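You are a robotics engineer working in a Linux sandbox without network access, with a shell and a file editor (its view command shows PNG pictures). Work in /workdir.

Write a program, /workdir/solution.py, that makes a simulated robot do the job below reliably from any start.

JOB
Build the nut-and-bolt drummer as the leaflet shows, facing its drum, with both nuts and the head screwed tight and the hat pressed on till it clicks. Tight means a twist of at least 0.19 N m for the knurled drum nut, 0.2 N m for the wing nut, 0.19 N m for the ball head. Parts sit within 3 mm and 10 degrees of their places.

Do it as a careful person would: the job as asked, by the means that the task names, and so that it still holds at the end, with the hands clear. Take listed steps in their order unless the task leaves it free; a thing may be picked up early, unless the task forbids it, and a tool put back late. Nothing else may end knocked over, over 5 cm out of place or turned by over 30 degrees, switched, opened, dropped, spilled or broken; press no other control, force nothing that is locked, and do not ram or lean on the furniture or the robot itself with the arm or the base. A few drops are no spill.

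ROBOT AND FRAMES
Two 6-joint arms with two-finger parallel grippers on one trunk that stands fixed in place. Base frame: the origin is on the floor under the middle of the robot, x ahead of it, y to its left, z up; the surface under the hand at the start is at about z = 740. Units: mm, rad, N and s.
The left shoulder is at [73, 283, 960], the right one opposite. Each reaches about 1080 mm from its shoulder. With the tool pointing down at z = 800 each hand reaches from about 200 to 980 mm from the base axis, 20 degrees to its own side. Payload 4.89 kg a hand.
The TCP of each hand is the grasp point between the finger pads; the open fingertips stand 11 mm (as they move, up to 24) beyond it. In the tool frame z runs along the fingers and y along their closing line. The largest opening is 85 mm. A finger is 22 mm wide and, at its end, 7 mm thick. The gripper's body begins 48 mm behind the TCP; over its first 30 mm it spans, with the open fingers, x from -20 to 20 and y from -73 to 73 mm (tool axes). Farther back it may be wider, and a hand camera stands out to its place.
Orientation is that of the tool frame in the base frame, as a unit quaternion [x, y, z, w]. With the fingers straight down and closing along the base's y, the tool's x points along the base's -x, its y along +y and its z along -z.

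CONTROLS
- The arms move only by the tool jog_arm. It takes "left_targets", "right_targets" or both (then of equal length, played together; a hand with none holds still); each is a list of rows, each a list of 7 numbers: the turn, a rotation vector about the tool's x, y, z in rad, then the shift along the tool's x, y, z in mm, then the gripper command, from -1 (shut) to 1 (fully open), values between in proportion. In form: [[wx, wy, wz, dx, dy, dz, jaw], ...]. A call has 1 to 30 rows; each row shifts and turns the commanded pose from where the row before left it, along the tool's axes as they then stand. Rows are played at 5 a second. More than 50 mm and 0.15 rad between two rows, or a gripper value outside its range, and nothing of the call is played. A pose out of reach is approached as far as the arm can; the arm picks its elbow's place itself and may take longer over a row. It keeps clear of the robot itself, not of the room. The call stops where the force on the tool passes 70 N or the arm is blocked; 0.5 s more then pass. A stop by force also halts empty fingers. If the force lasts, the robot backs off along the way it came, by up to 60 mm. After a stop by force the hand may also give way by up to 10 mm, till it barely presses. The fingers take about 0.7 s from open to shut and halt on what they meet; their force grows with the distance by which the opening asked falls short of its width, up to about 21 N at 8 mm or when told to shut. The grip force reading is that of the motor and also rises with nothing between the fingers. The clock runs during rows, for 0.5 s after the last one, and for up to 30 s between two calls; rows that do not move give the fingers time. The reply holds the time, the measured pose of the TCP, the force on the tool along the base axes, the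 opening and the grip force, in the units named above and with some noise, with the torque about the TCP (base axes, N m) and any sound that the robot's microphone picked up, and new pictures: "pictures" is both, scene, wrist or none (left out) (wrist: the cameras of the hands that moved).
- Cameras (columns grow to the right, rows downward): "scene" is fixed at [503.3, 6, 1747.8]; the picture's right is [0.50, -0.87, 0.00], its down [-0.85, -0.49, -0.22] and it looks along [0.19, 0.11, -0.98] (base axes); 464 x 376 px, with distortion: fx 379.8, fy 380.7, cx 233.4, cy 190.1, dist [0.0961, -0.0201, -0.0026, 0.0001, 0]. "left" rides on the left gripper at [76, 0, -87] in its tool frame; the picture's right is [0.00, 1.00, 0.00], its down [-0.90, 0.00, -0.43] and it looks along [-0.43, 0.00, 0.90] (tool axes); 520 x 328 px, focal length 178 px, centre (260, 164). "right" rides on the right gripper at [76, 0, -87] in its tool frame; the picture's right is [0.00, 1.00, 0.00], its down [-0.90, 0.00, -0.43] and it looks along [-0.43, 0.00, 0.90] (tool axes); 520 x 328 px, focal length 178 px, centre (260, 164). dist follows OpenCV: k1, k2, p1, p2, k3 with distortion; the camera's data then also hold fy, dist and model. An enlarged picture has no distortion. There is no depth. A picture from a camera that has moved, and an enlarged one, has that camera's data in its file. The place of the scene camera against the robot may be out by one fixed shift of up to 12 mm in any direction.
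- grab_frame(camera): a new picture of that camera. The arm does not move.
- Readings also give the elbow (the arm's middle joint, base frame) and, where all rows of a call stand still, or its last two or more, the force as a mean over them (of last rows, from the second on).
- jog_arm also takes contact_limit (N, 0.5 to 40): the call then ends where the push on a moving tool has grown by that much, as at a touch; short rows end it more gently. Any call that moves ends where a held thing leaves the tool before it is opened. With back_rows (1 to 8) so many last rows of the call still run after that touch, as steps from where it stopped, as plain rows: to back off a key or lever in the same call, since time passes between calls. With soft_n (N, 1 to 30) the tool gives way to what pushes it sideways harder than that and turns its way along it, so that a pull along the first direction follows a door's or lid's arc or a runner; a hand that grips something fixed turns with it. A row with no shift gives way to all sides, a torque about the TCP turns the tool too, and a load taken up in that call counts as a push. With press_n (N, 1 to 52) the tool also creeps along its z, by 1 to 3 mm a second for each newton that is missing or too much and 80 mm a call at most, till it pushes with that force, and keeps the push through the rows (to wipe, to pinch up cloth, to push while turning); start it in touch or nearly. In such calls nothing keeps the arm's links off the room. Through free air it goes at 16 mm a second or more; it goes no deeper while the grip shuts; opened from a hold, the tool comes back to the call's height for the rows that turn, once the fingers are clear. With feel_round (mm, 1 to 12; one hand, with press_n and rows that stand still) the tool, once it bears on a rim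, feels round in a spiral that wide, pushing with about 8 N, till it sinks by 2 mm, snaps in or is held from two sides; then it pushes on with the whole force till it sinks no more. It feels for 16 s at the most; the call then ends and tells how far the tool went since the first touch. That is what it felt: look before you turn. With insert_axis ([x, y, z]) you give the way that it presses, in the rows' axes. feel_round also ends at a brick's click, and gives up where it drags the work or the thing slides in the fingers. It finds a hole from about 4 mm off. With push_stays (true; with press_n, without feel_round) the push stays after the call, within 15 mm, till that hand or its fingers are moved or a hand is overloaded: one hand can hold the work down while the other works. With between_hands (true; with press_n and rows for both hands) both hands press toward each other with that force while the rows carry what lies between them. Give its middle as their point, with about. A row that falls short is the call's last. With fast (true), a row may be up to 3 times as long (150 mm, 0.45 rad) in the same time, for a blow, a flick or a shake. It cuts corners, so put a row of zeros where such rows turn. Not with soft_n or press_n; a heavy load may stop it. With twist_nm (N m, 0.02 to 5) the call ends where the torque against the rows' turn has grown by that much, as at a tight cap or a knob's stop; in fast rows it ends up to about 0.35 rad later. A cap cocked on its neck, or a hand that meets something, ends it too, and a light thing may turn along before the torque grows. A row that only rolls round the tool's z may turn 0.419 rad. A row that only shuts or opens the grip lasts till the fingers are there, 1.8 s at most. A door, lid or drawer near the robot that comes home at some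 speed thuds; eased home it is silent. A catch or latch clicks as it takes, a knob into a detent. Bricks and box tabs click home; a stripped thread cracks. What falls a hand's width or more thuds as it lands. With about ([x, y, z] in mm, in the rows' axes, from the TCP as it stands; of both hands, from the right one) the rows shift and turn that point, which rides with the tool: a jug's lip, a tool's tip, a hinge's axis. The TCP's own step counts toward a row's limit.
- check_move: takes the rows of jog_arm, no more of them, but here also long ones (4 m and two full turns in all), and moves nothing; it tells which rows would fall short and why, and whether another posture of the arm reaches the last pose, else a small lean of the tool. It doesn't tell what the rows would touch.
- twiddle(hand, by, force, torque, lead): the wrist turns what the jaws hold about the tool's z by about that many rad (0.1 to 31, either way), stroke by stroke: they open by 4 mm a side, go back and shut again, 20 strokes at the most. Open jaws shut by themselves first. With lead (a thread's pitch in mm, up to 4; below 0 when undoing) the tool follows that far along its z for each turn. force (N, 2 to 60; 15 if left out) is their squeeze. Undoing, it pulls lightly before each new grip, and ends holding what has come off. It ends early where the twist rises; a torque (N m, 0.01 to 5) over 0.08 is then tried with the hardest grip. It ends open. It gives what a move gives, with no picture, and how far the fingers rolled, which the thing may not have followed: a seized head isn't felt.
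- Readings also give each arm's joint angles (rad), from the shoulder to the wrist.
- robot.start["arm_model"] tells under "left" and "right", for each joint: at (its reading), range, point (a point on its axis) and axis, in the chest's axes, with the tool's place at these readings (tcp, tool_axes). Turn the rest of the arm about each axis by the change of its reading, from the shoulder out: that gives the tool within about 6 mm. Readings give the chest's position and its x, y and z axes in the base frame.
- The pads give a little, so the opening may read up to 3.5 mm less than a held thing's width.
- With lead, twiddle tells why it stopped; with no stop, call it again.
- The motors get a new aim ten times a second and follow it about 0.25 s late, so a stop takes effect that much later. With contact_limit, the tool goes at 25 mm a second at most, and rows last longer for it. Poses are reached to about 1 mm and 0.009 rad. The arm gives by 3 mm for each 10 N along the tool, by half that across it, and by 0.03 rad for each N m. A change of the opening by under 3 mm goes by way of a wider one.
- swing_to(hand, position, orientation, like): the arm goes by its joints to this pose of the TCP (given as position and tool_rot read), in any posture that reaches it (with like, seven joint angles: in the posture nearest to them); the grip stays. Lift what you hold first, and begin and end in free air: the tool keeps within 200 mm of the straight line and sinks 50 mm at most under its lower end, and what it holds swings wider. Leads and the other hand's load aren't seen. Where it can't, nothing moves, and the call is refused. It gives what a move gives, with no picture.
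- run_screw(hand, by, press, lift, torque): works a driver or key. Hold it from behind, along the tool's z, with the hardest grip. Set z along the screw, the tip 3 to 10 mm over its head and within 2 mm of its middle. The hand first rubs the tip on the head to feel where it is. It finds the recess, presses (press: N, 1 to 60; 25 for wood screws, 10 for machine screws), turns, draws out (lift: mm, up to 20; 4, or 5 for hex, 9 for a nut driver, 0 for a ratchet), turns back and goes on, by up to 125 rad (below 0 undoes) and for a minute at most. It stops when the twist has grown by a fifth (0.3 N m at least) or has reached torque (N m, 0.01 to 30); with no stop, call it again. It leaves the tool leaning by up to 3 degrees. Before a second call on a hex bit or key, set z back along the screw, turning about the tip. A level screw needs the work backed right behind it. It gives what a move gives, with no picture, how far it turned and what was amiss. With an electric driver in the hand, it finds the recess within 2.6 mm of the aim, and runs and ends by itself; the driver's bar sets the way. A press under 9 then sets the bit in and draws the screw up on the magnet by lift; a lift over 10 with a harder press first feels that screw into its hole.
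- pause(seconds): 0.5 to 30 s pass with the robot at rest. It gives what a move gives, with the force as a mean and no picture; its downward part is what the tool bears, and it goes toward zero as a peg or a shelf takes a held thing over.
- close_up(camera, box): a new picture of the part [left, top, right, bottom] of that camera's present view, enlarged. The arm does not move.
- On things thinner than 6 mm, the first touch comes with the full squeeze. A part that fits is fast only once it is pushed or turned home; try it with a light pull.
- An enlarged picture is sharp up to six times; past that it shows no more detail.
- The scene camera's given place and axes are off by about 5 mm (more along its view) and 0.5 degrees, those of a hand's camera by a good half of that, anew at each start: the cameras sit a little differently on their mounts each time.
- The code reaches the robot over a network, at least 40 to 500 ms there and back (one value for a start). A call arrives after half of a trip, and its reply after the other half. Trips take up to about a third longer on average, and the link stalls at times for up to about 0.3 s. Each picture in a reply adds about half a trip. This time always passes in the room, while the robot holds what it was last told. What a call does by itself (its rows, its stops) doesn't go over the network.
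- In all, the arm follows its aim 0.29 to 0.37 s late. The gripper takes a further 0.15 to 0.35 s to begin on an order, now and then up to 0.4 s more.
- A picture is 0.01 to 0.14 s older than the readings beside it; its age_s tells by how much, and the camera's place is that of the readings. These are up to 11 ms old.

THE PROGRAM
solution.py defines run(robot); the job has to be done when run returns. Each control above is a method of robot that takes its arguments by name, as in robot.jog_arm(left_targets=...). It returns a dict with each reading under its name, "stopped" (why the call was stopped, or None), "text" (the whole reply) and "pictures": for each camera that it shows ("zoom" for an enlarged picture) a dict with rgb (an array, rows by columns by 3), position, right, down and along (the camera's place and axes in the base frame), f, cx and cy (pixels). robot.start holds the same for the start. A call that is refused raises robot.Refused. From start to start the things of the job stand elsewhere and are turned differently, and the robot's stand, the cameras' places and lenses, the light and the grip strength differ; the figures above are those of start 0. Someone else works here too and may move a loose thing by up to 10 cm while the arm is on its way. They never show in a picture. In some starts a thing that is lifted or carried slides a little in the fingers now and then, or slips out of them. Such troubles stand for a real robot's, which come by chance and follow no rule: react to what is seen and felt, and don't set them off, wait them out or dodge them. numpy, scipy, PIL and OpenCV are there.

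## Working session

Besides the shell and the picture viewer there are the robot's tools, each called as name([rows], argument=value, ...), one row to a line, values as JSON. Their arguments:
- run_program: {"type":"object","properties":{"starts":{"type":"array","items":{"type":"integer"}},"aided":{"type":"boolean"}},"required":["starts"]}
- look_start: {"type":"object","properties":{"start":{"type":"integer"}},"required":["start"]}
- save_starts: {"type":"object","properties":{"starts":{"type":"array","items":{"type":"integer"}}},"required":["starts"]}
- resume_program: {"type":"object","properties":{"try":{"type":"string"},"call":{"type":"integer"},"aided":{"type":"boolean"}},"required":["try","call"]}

Start 0 reads:
time: 0.0
left_position: [662.6, 340.5, 1067.0]
left_tool_rot: [0.0, 1.0, 0.0, 0.0]
left_wrist_force: [0.1, 0.5, 0.1]
left_wrist_torque: [0.01, 0.01, 0.03]
left_opening: 85.3
left_finger_force: 0.1
left_joint angles: [-0.091, 0.251, 0.0, 1.48, 1.731, 1.571, -0.091]
left_elbow: [165.7, 423.6, 1371.6]
right_position: [635.3, -286.9, 1070.8]
right_tool_rot: [0.0, 1.0, 0.0, 0.0]
right_wrist_force: [-0.2, -0.6, 0.3]
right_wrist_torque: [0.03, -0.01, 0.0]
right_opening: 85.4
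right_finger_force: 0.1
right_joint angles: [-0.002, 0.209, 0.0, 1.524, 1.733, 1.571, -0.002]
right_elbow: [147.9, -410.7, 1377.2]
chest position: [0.2, -0.1, 960.0]
chest axes: [[1.0, 0.0004, 0.0], [-0.0004, 1.0, 0.0], [0.0, 0.0, 1.0]]
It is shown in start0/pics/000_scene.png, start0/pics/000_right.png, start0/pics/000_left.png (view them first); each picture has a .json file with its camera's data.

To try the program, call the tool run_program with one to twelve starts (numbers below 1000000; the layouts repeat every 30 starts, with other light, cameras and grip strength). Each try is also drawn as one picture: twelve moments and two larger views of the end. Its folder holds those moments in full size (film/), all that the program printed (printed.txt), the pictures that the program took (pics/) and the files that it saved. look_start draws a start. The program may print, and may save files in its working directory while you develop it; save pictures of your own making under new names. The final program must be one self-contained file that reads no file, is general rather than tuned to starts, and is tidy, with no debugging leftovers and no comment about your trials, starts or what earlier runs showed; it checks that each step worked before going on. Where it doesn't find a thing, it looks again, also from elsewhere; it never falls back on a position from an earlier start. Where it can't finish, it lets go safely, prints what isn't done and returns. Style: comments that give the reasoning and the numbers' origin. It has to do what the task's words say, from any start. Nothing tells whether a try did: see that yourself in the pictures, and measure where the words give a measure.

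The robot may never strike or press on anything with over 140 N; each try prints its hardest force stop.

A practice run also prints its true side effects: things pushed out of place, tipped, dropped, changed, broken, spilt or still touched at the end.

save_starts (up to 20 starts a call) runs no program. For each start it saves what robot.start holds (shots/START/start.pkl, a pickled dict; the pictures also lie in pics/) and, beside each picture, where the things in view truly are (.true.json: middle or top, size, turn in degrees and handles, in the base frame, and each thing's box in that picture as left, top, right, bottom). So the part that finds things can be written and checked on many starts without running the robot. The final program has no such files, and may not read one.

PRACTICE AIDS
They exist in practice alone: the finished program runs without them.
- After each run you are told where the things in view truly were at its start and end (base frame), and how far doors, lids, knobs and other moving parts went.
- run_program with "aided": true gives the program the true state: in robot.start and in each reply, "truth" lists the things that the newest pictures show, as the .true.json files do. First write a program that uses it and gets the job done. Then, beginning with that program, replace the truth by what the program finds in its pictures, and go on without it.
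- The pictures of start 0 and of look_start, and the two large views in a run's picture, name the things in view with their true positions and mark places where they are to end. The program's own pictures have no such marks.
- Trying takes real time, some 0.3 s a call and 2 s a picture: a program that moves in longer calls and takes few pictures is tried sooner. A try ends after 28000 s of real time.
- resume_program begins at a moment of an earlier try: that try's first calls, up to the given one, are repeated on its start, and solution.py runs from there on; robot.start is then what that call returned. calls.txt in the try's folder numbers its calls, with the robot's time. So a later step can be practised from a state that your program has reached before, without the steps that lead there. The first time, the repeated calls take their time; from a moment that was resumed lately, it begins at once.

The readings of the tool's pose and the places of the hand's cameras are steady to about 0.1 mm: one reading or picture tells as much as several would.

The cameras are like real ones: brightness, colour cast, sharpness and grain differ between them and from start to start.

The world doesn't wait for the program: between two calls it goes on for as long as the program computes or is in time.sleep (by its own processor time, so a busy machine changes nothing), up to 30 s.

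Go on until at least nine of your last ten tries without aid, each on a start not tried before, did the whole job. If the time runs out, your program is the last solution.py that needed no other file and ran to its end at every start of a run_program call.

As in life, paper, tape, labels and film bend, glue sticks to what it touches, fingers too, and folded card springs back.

```bash
cd /workdir; ls -laR . | head -50; cat start0/pics/*.json; nproc; free -g
```

```text
.:
total 16
drwxr-xr-x  4 agent agent 4096 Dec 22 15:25 .
drwxr-xr-x 22 root  root  4096 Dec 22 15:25 ..
drwxr-xr-x  2 agent agent 4096 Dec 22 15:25 pics
drwxr-xr-x  3 agent agent 4096 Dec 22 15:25 start0

./pics:
total 8
drwxr-xr-x 2 agent agent 4096 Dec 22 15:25 .
drwxr-xr-x 4 agent agent 4096 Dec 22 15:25 ..

./start0:
total 12
drwxr-xr-x 3 agent agent 4096 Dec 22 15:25 .
drwxr-xr-x 4 agent agent 4096 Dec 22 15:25 ..
drwxr-xr-x 2 agent agent 4096 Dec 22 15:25 pics

./start0/pics:
total 744
drwxr-xr-x 2 agent agent   4096 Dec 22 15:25 .
drwxr-xr-x 3 agent agent   4096 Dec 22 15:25 ..
-rw-r--r-- 1 agent agent    195 Jan  1  1970 000_left.json
-rw-r--r-- 1 agent agent 245652 Jan  1  1970 000_left.png
-rw-r--r-- 1 agent agent    195 Jan  1  1970 000_right.json
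-rw-r--r-- 1 agent agent 218821 Jan  1  1970 000_right.png
-rw-r--r-- 1 agent agent    273 Jan  1  1970 000_scene.json
-rw-r--r-- 1 agent agent 274246 Jan  1  1970 000_scene.png
{"position": [585.7, 340.8, 1155.0], "right": [-0.0006, 1.0, -0.0009], "down": [0.9031, 0.0009, 0.4295], "along": [0.4295, -0.0005, -0.9031], "f": 178.1, "cx": 260.0, "cy": 164.0, "age_s": 0.137}{"position": [559.1, -286.1, 1156.9], "right": [-0.0007, 1.0, -0.001], "down": [0.9032, 0.0011, 0.4293], "along": [0.4293, -0.0007, -0.9032], "f": 178.1, "cx": 260.0, "cy": 164.0, "age_s": 0.131}{"position": [503.3, 6.0, 1747.8], "right": [0.4975, -0.8675, 0.0], "down": [-0.8467, -0.4855, -0.2175], "along": [0.1887, 0.1082, -0.9761], "f": 379.8, "cx": 233.4, "cy": 190.1, "fy": 380.7, "dist": [0.0961, -0.0201, -0.0026, 0.0001, 0], "model": "radial", "age_s": 0.113}2
               total        used        free      shared  buff/cache   available
Mem:               3           0           3           0           0           3
Swap:              0           0           0
```

View /workdir/start0/pics/000_scene.png

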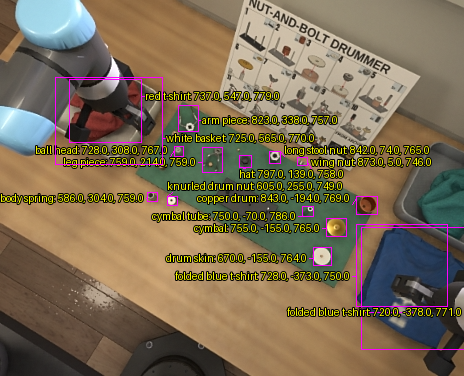

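View /workdir/start0/pics/000_right.png

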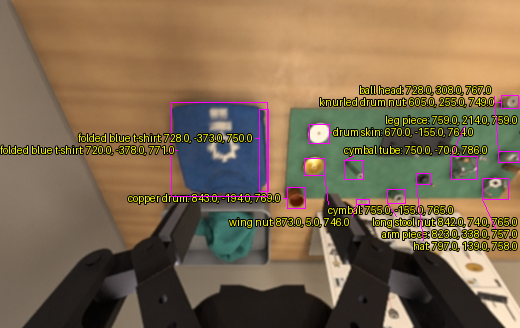

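View /workdir/start0/pics/000_left.png

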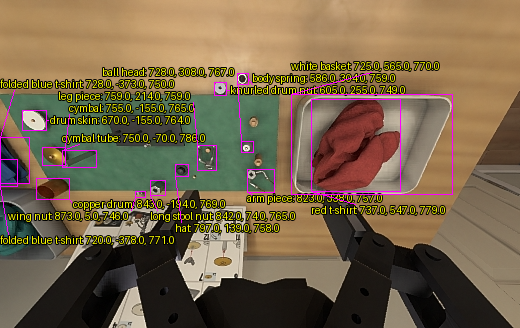

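save_starts(starts=[0,1,2,3,4,5,6,7,8,9])

```text
shots/0: start.pkl, pics/000_scene.true.json, pics/000_right.true.json, pics/000_left.true.json
shots/1: start.pkl, pics/000_scene.true.json, pics/000_right.true.json, pics/000_left.true.json
shots/2: start.pkl, pics/000_scene.true.json, pics/000_right.true.json, pics/000_left.true.json
shots/3: start.pkl, pics/000_scene.true.json, pics/000_right.true.json, pics/000_left.true.json
shots/4: start.pkl, pics/000_scene.true.json, pics/000_right.true.json, pics/000_left.true.json
shots/5: start.pkl, pics/000_scene.true.json, pics/000_right.true.json, pics/000_left.true.json
shots/6: start.pkl, pics/000_scene.true.json, pics/000_right.true.json, pics/000_left.true.json
shots/7: start.pkl, pics/000_scene.true.json, pics/000_right.true.json, pics/000_left.true.json
shots/8: start.pkl, pics/000_scene.true.json, pics/000_right.true.json, pics/000_left.true.json
shots/9: start.pkl, pics/000_scene.true.json, pics/000_right.true.json, pics/000_left.true.json
```

```bash
cd /workdir; ls -R shots | head -40; cat shots/0/pics/*scene.true.json; python3 -V; python3 -c "import cv2,scipy,numpy;print(cv2.__version__,scipy.__version__,numpy.__version__)"; pip list 2>/dev/null; which gcc g++ cc
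```

```text
shots:
0
1
2
3
4
5
6
7
8
9

shots/0:
pics
start.pkl

shots/0/pics:
000_left.json
000_left.png
000_left.true.json
000_right.json
000_right.png
000_right.true.json
000_scene.json
000_scene.png
000_scene.true.json

shots/1:
pics
start.pkl

shots/1/pics:
000_left.json
000_left.png
000_left.true.json
000_right.json
000_right.png
000_right.true.json
000_scene.json
000_scene.png
{"time_s": 0.0, "things": [{"name": "copper drum", "centre": [843.0, -194.0, 769.0], "size": [42.0, 42.0, 36.0], "yaw": -140.0, "tilt": 0, "foot_top_z": [751.0, 787.0], "box": [356, 196, 377, 214]}, {"name": "drum skin", "centre": [670.0, -155.0, 764.0], "size": [44.0, 44.0, 3.0], "yaw": -90.0, "tilt": 0, "foot_top_z": [763.0, 766.0], "box": [313, 247, 331, 265]}, {"name": "cymbal tube", "centre": [750.0, -70.0, 786.0], "size": [12.0, 12.0, 70.0], "yaw": -90.0, "tilt": 0, "foot_top_z": [751.0, 821.0], "box": [302, 206, 313, 216]}, {"name": "cymbal", "centre": [755.0, -155.0, 765.0], "size": [48.0, 48.0, 5.0], "yaw": -90.0, "tilt": 0, "foot_top_z": [763.0, 768.0], "box": [326, 218, 346, 236]}, {"name": "long stool nut", "centre": [842.0, 74.0, 765.0], "size": [24.0, 28.0, 28.0], "yaw": 140.0, "tilt": 0, "foot_top_z": [751.0, 779.0], "box": [269, 151, 280, 163]}, {"name": "leg piece", "centre": [759.0, 214.0, 759.0], "size": [54.0, 45.0, 38.0], "yaw": -176.0, "tilt": 33, "foot_top_z": [729.0, 790.0], "box": [202, 147, 222, 172]}, {"name": "body spring", "centre": [586.0, 304.0, 759.0], "size": [20.0, 20.0, 38.0], "yaw": -59.0, "tilt": 0, "foot_top_z": [740.0, 778.0], "box": [147, 192, 157, 201]}, {"name": "arm piece", "centre": [823.0, 338.0, 757.0], "size": [68.0, 57.0, 43.0], "yaw": 45.0, "tilt": 25, "foot_top_z": [723.0, 790.0], "box": [178, 105, 198, 131]}, {"name": "knurled drum nut", "centre":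 [605.0, 255.0, 749.0], "size": [25.0, 24.0, 14.0], "yaw": -126.0, "tilt": 20, "foot_top_z": [737.0, 761.0], "box": [167, 196, 177, 205]}, {"name": "wing nut", "centre": [873.0, 5.0, 746.0], "size": [33.0, 13.0, 18.0], "yaw": -90.0, "tilt": 90, "foot_top_z": [735.0, 757.0], "box": [297, 157, 307, 165]}, {"name": "ball head", "centre": [728.0, 308.0, 767.0], "size": [27.0, 27.0, 32.0], "yaw": 51.0, "tilt": 0, "foot_top_z": [751.0, 782.0], "box": [174, 146, 183, 156]}, {"name": "hat", "centre": [797.0, 139.0, 758.0], "size": [32.0, 32.0, 14.0], "yaw": -144.0, "tilt": 0, "foot_top_z": [751.0, 765.0], "box": [239, 155, 251, 167]}, {"name": "folded blue t-shirt", "centre": [720.0, -378.0, 771.0], "size": [215.0, 244.0, 21.0], "yaw": -89.0, "tilt": 0, "foot_top_z": [761.0, 781.0], "box": [361, 227, 470, 349]}, {"name": "folded blue t-shirt", "centre": [728.0, -373.0, 750.0], "size": [215.0, 244.0, 21.0], "yaw": -91.0, "tilt": 0, "foot_top_z": [738.0, 762.0], "box": [356, 224, 447, 306]}, {"name": "red t-shirt", "centre": [737.0, 547.0, 779.0], "corners": [[624.0, 577.0, 746.0], [778.0, 461.0, 806.0], [830.0, 509.0, 790.0], [728.0, 670.0, 747.0]], "top_z": 849.0, "own_corners": [[763.0, 487.0, 745.0], [716.0, 537.0, 745.0], [749.0, 654.0, 745.0], [777.0, 571.0, 745.0]], "lies_open": 0.17, "neck": [756.0, 563.0, 823.0], "box": [69, 79, 141, 142]}, {"name": "white basket", "centre": [725.0, 565.0, 770.0], "size": [290.0, 220.0, 60.0], "yaw": -90.0, "tilt": 0, "foot_top_z": [740.0, 800.0], "box": [55, 77, 162, 164]}]}Python 3.13.15
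4.12.0 1.16.1 2.3.5which: no gcc in (/usr/local/sbin:/usr/local/bin:/usr/sbin:/usr/bin:/sbin:/bin)
which: no g++ in (/usr/local/sbin:/usr/local/bin:/usr/sbin:/usr/bin:/sbin:/bin)
which: no cc in (/usr/local/sbin:/usr/local/bin:/usr/sbin:/usr/bin:/sbin:/bin)
```

```bash
cd /workdir; cat > solution.py <<'E'
import numpy as np
from PIL import Image
def run(robot):
    print(robot.start['text'])
    print({k:v for k,v in robot.start.items() if k not in('pictures','text')})
    for i,b in enumerate([[215,0,425,150],[230,20,310,85],[290,35,370,100],[340,60,420,125],[215,60,295,125],[270,80,350,145],[320,100,400,165],[140,100,270,210],[260,140,390,280],[220,170,300,235]]):
        r=robot.close_up(camera='scene',box=b)
        print(r['text'], r['pictures']['zoom']['rgb'].shape)
E
python3 - <<'E'
import pickle
s=pickle.load(open('shots/0/start.pkl','rb'))
for k,v in s.items():
    if k!='pictures': print(k,v)
print({k:{a:(b if a!='rgb' else b.shape) for a,b in v.items()} for k,v in s['pictures'].items()})
from PIL import Image
W=Image.new('RGB',(464*4,376*3))
for i in range(10):
    W.paste(Image.fromarray(pickle.load(open(f'shots/{i}/start.pkl','rb'))['pictures']['scene']['rgb']),(464*(i%4),376*(i//4)))
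W.save('/tmp/a.png')
E
```

```text
stopped None
text time: 0.0
left_position: [662.6, 340.5, 1067.0]
left_tool_rot: [0.0, 1.0, 0.0, 0.0]
left_wrist_force: [0.1, 0.5, 0.1]
left_wrist_torque: [0.01, 0.01, 0.03]
left_opening: 85.3
left_finger_force: 0.1
left_joint angles: [-0.091, 0.251, 0.0, 1.48, 1.731, 1.571, -0.091]
left_elbow: [165.7, 423.6, 1371.6]
right_position: [635.3, -286.9, 1070.8]
right_tool_rot: [0.0, 1.0, 0.0, 0.0]
right_wrist_force: [-0.2, -0.6, 0.3]
right_wrist_torque: [0.03, -0.01, 0.0]
right_opening: 85.4
right_finger_force: 0.1
right_joint angles: [-0.002, 0.209, 0.0, 1.524, 1.733, 1.571, -0.002]
right_elbow: [147.9, -410.7, 1377.2]
chest position: [0.2, -0.1, 960.0]
chest axes: [[1.0, 0.0004, 0.0], [-0.0004, 1.0, 0.0], [0.0, 0.0, 1.0]]
time 0.0
left_position [662.6, 340.5, 1067.0]
left_tool_rot [0.0, 1.0, 0.0, 0.0]
left_wrist_force [0.1, 0.5, 0.1]
left_wrist_torque [0.01, 0.01, 0.03]
left_opening 85.3
left_finger_force 0.1
left_joint angles [-0.091, 0.251, 0.0, 1.48, 1.731, 1.571, -0.091]
left_elbow [165.7, 423.6, 1371.6]
right_position [635.3, -286.9, 1070.8]
right_tool_rot [0.0, 1.0, 0.0, 0.0]
right_wrist_force [-0.2, -0.6, 0.3]
right_wrist_torque [0.03, -0.01, 0.0]
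right_opening 85.4
right_finger_force 0.1
right_joint angles [-0.002, 0.209, 0.0, 1.524, 1.733, 1.571, -0.002]
right_elbow [147.9, -410.7, 1377.2]
chest position [0.2, -0.1, 960.0]
chest axes [[1.0, 0.0004, 0.0], [-0.0004, 1.0, 0.0], [0.0, 0.0, 1.0]]
arm_model {'left': {'at': [-0.09076, 0.25203, 0.0, 1.47917, 1.73119, 1.5708, -0.09041], 'range': [[-2.96706, 2.96706], [-1.65806, 1.95477], [0.0, 0.0], [0.03491, 2.86234], [-1.15192, 4.76475], [-2.96706, 2.96706], [-3.05433, 3.05433]], 'point': [[60.0, 420.0, 0.0], [72.5, 282.6, 0.0], [72.5, 282.6, 0.0], [166.2, 422.6, 411.6], [551.5, 457.7, 349.0], [563.0, 331.3, 349.0], [662.6, 340.3, 249.0]], 'axis': [[0.0, 0.0, -1.0], [-0.0907, 0.9959, 0.0], [0.0, 0.0, 0.0], [-0.0907, 0.9959, 0.0], [0.0907, -0.9959, 0.0], [0.9959, 0.0907, -0.0001], [0.0001, 0.0, 1.0]], 'slides': [False, False, False, False, False, False, False], 'tcp': [662.6, 340.3, 106.9], 'tool_axes': [[-1.0, -0.0004, 0.0001], [-0.0004, 1.0, 0.0], [-0.0001, 0.0, -1.0]]}, 'right': {'at': [-0.00175, 0.20874, 0.0, 1.52367, 1.73241, 1.57097, -0.00209], 'range': [[-2.96706, 2.96706], [-1.65806, 1.95477], [0.0, 0.0], [0.03491, 2.86234], [-1.15192, 4.76475], [-2.96706, 2.96706], [-3.05433, 3.05433]], 'point': [[60.0, -420.0, 0.0], [60.2, -282.0, 0.0], [60.2, -282.0, 0.0], [148.1, -413.2, 415.8], [535.0, -413.8, 352.7], [535.2, -286.8, 352.7], [635.2, -287.0, 252.7]], 'axis': [[0.0, 0.0, 1.0], [0.0017, 1.0, 0.0], [0.0, 0.0, 0.0], [0.0017, 1.0, 0.0], [-0.0017, -1.0, 0.0], [-1.0, 0.0017, 0.0], [0.0, -0.0001, -1.0]], 'slides': [False, False, False, False, False, False, False], 'tcp': [635.2, -287.0, 110.7], 'tool_axes': [[-1.0, -0.0004, 0.0], [-0.0004, 1.0, -0.0001], [0.0, -0.0001, -1.0]]}}
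{'scene': {'position': array([ 503.3,    6. , 1747.8]), 'right': array([ 0.4975, -0.8675,  0.    ]), 'down': array([-0.8467, -0.4855, -0.2175]), 'along': array([ 0.1887,  0.1082, -0.9761]), 'f': 379.8, 'cx': 233.4, 'cy': 190.1, 'fy': 380.7, 'dist': array([ 0.0961, -0.0201, -0.0026,  0.0001,  0.    ]), 'model': 'radial', 'age_s': 0.113, 'rgb': (376, 464, 3)}, 'right': {'position': array([ 559.1, -286.1, 1156.9]), 'right': array([-7.e-04,  1.e+00, -1.e-03]), 'down': array([0.9032, 0.0011, 0.4293]), 'along': array([ 4.293e-01, -7.000e-04, -9.032e-01]), 'f': 178.1, 'cx': 260.0, 'cy': 164.0, 'age_s': 0.131, 'rgb': (328, 520, 3)}, 'left': {'position': array([ 585.7,  340.8, 1155. ]), 'right': array([-6.e-04,  1.e+00, -9.e-04]), 'down': array([9.031e-01, 9.000e-04, 4.295e-01]), 'along': array([ 4.295e-01, -5.000e-04, -9.031e-01]), 'f': 178.1, 'cx': 260.0, 'cy': 164.0, 'age_s': 0.137, 'rgb': (328, 520, 3)}}
```

run_program(starts=[0], aided=true)

```text
start 0: the program ran to its end; ended at 3 s after 10 calls; force stops 0; side effects: none; picture: runs/002_start0/film.png
truly, at the start (base frame, mm): copper drum middle [843.0, -194.0, 769.0], turned -140.0 degrees; drum skin middle [670.0, -155.0, 764.0], turned -90.0 degrees; cymbal tube middle [750.0, -70.0, 786.0], turned -90.0 degrees; cymbal middle [755.0, -155.0, 765.0], turned -90.0 degrees; long stool nut middle [842.0, 74.0, 765.0], turned 140.0 degrees; leg piece middle [759.0, 214.0, 759.0], turned -176.0 degrees; body spring middle [586.0, 304.0, 759.0], turned -59.0 degrees; arm piece middle [823.0, 338.0, 757.0], turned 45.0 degrees; knurled drum nut middle [605.0, 255.0, 749.0], turned -126.0 degrees; wing nut middle [873.0, 5.0, 746.0], turned -90.0 degrees; ball head middle [728.0, 308.0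, 767.0], turned 51.0 degrees; hat middle [797.0, 139.0, 758.0], turned -144.0 degrees; folded blue t-shirt middle [720.0, -378.0, 771.0], turned -89.0 degrees; folded blue t-shirt middle [728.0, -373.0, 750.0], turned -91.0 degrees; red t-shirt middle [737.0, 547.0, 779.0], its own corners (two of the hem, then the upper outer ends) [[763.0, 487.0, 745.0], [716.0, 537.0, 745.0], [749.0, 654.0, 745.0], [777.0, 571.0, 745.0]], the middle of its top edge [756.0, 563.0, 823.0], 17% lying open; white basket middle [725.0, 565.0, 770.0], turned -90.0 degrees
truly, at the end (base frame, mm): copper drum middle [843.0, -194.0, 769.0], turned -140.0 degrees; drum skin middle [670.0, -155.0, 764.0], turned -90.0 degrees; cymbal tube middle [750.0, -70.0, 786.0], turned -90.0 degrees; cymbal middle [755.0, -155.0, 765.0], turned -90.0 degrees; long stool nut middle [842.0, 74.0, 765.0], turned 140.0 degrees; leg piece middle [759.0, 214.0, 759.0], turned -176.0 degrees; body spring middle [586.0, 304.0, 759.0], turned -59.0 degrees; arm piece middle [823.0, 338.0, 757.0], turned 45.0 degrees; knurled drum nut middle [605.0, 255.0, 749.0], turned -126.0 degrees; wing nut middle [873.0, 5.0, 746.0], turned -90.0 degrees; ball head middle [728.0, 308.0, 767.0], turned 51.0 degrees; hat middle [797.0, 139.0, 758.0], turned -144.0 degrees; folded blue t-shirt middle [720.0, -378.0, 771.0], turned -89.0 degrees; folded blue t-shirt middle [728.0, -373.0, 750.0], turned -91.0 degrees; red t-shirt middle [737.0, 547.0, 779.0], its own corners (two of the hem, then the upper outer ends) [[763.0, 487.0, 745.0], [716.0, 537.0, 745.0], [749.0, 654.0, 745.0], [777.0, 571.0, 745.0]], the middle of its top edge [756.0, 563.0, 823.0], 17% lying open; white basket middle [725.0, 565.0, 770.0],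 turned -90.0 degrees
 779.0], 'corners': [[624.0, 577.0, 746.0], [778.0, 461.0, 806.0], [830.0, 509.0, 790.0], [728.0, 670.0, 747.0]], 'top_z': 849.0, 'own_corners': [[763.0, 487.0, 745.0], [716.0, 537.0, 745.0], [749.0, 654.0, 745.0], [777.0, 571.0, 745.0]], 'lies_open': 0.17, 'neck': [756.0, 563.0, 823.0]}, {'name': 'white basket', 'centre': [725.0, 565.0, 770.0], 'size': [290.0, 220.0, 60.0], 'yaw': -90.0, 'tilt': 0, 'foot_top_z': [740.0, 800.0]}], 'arm_model': {'left': {'at': [-0.09076, 0.25203, 0.0, 1.47917, 1.73119, 1.5708, -0.09041], 'range': [[-2.96706, 2.96706], [-1.65806, 1.95477], [0.0, 0.0], [0.03491, 2.86234], [-1.15192, 4.76475], [-2.96706, 2.96706], [-3.05433, 3.05433]], 'point': [[60.0, 420.0, 0.0], [72.5, 282.6, 0.0], [72.5, 282.6, 0.0], [166.2, 422.6, 411.6], [551.5, 457.7, 349.0], [563.0, 331.3, 349.0], [662.6, 340.3, 249.0]], 'axis': [[0.0, 0.0, -1.0], [-0.0907, 0.9959, 0.0], [0.0, 0.0, 0.0], [-0.0907, 0.9959, 0.0], [0.0907, -0.9959, 0.0], [0.9959, 0.0907, -0.0001], [0.0001, 0.0, 1.0]], 'slides': [False, False, False, False, False, False, False], 'tcp': [662.6, 340.3, 106.9], 'tool_axes': [[-1.0, -0.0004, 0.0001], [-0.0004, 1.0, 0.0], [-0.0001, 0.0, -1.0]]}, 'right': {'at': [-0.00175, 0.20874, 0.0, 1.52367, 1.73241, 1.57097, -0.00209], 'range': [[-2.96706, 2.96706], [-1.65806, 1.95477], [0.0, 0.0], [0.03491, 2.86234], [-1.15192, 4.76475], [-2.96706, 2.96706], [-3.05433, 3.05433]], 'point': [[60.0, -420.0, 0.0], [60.2, -282.0, 0.0], [60.2, -282.0, 0.0], [148.1, -413.2, 415.8], [535.0, -413.8, 352.7], [535.2, -286.8, 352.7], [635.2, -287.0, 252.7]], 'axis': [[0.0, 0.0, 1.0], [0.0017, 1.0, 0.0], [0.0, 0.0, 0.0], [0.0017, 1.0, 0.0], [-0.0017, -1.0, 0.0], [-1.0, 0.0017, 0.0], [0.0, -0.0001, -1.0]], 'slides': [False, False, False, False, False, False, False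], 'tcp': [635.2, -287.0, 110.7], 'tool_axes': [[-1.0, -0.0004, 0.0], [-0.0004, 1.0, -0.0001], [0.0, -0.0001, -1.0]]}}}
2.26 times; it has an f, cx and cy of its own (380, 464, 3)
5.87 times; it has an f, cx and cy of its own (380, 464, 3)
5.90 times; it has an f, cx and cy of its own (380, 464, 3)
5.94 times; it has an f, cx and cy of its own (380, 464, 3)
5.83 times; it has an f, cx and cy of its own (380, 464, 3)
5.86 times; it has an f, cx and cy of its own (380, 464, 3)
5.91 times; it has an f, cx and cy of its own (380, 464, 3)
3.49 times; it has an f, cx and cy of its own (380, 464, 3)
2.73 times; it has an f, cx and cy of its own (380, 464, 3)
5.81 times; it has an f, cx and cy of its own (380, 464, 3)
```

View /tmp/a.png

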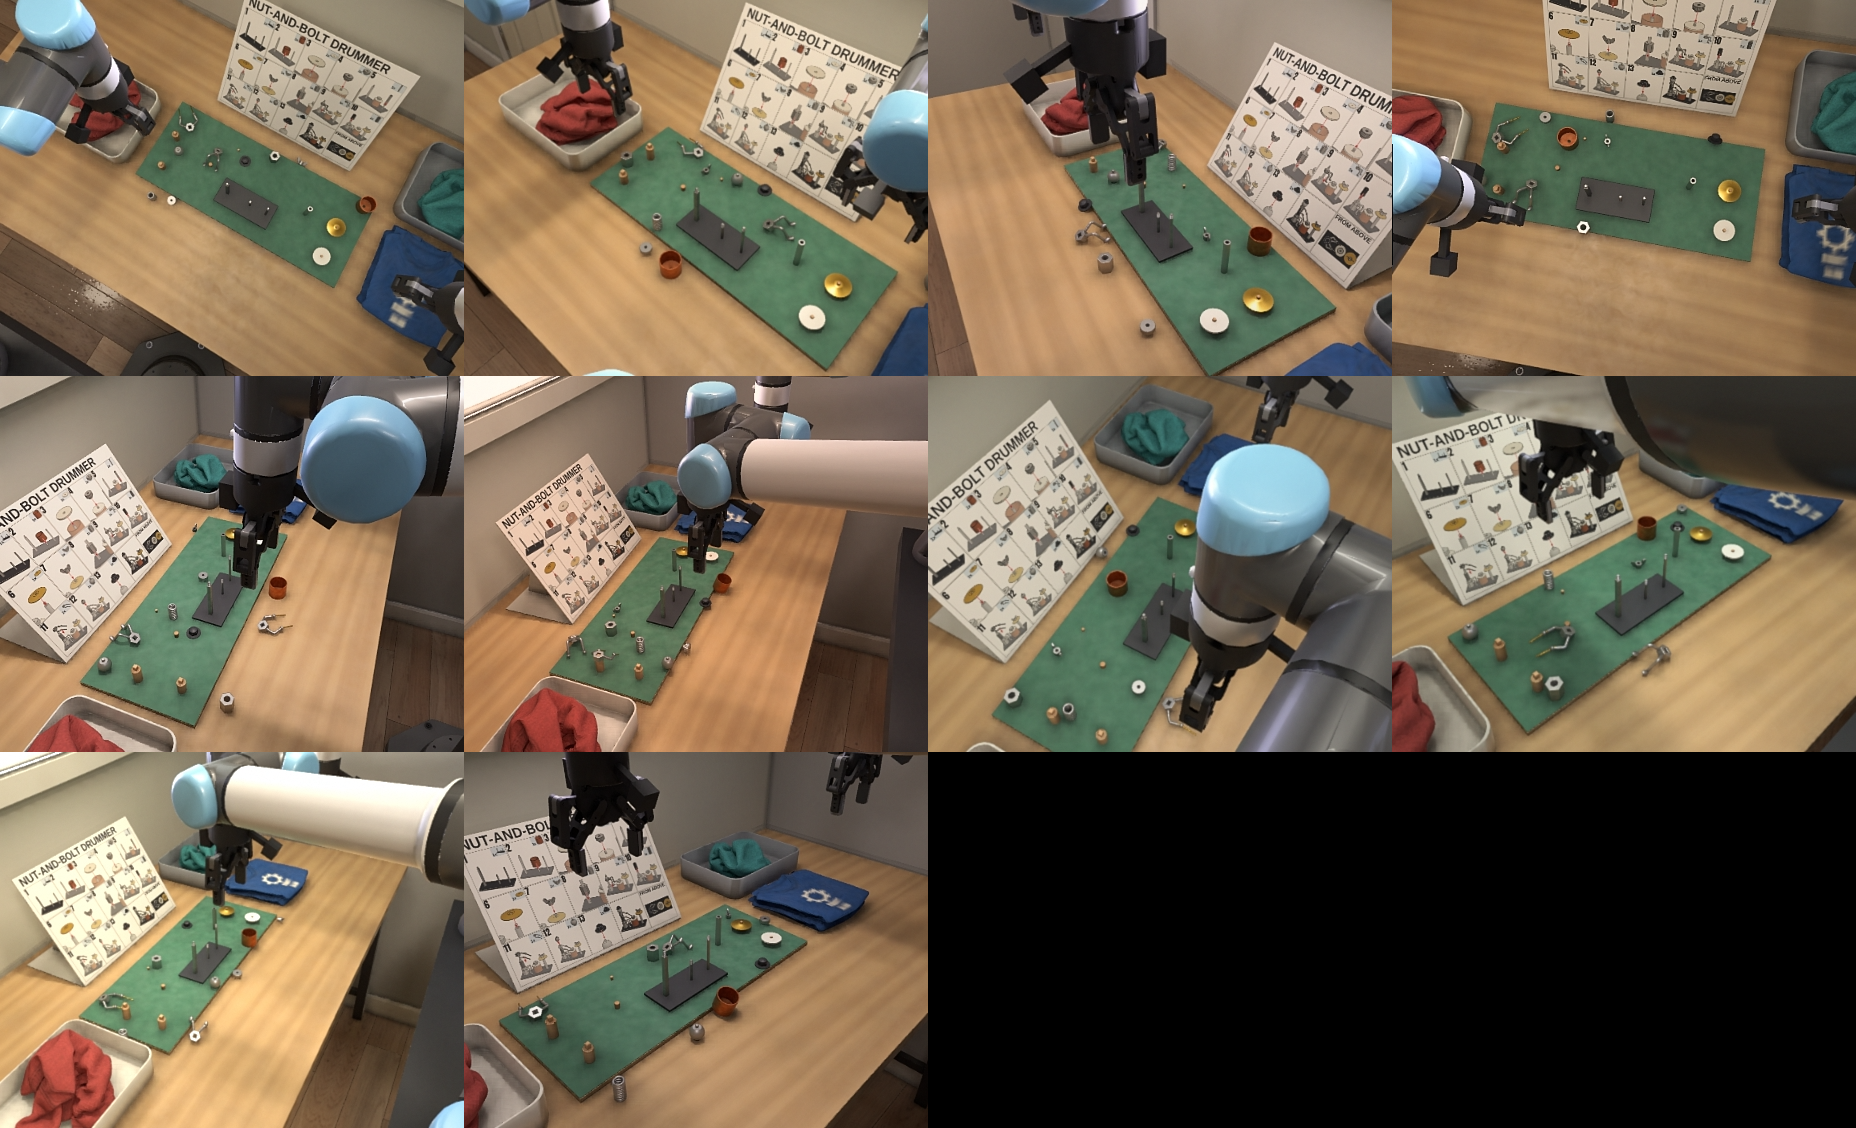

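```bash
cd /workdir; ls runs/002_start0 runs/002_start0/*; cat runs/002_start0/calls.txt; cat > /workdir/mont.py <<'E'
import sys
from PIL import Image, ImageDraw
def mont(files,out,cols=3,scale=1.0):
    ims=[Image.open(f).convert('RGB') if isinstance(f,str) else Image.fromarray(f) for f in files]
    w=int(max(i.width for i in ims)*scale);h=int(max(i.height for i in ims)*scale)
    rows=(len(ims)+cols-1)//cols
    W=Image.new('RGB',(w*cols,h*rows))
    for k,i in enumerate(ims):
        i=i.resize((int(i.width*scale),int(i.height*scale)),Image.LANCZOS)
        if isinstance(files[k],str): ImageDraw.Draw(i).text((2,2),files[k].split('/')[-1],fill=(255,255,0))
        W.paste(i,(w*(k%cols),h*(k//cols)))
    W.save(out)
if __name__=='__main__':
    mont(sys.argv[4:],sys.argv[1],int(sys.argv[2]),float(sys.argv[3]))
E
python3 mont.py /tmp/a.png 3 1.3 $(ls runs/002_start0/pics/*zoom*.png | head -9)
```

```text
runs/002_start0/calls.txt
runs/002_start0/film.png
runs/002_start0/printed.txt
runs/002_start0/solution.py

runs/002_start0:
calls.txt
film
film.png
pics
printed.txt
solution.py

runs/002_start0/film:
00_0s.png
01_0s.png
02_0s.png
03_0s.png
04_0s.png
05_0s.png
06_3s.png
07_3s.png
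08_3s.png
09_3s.png
10_3s.png
11_3s.png

runs/002_start0/pics:
000_left.json
000_left.png
000_right.json
000_right.png
000_scene.json
000_scene.png
001_zoom.json
001_zoom.png
002_zoom.json
002_zoom.png
003_zoom.json
003_zoom.png
004_zoom.json
004_zoom.png
005_zoom.json
005_zoom.png
006_zoom.json
006_zoom.png
007_zoom.json
007_zoom.png
008_zoom.json
008_zoom.png
009_zoom.json
009_zoom.png
010_zoom.json
010_zoom.png
1 0.1 s close_up
2 0.3 s close_up
3 0.6 s close_up
4 0.9 s close_up
5 1.1 s close_up
6 1.4 s close_up
7 1.6 s close_up
8 1.9 s close_up
9 2.1 s close_up
10 2.4 s close_up
```

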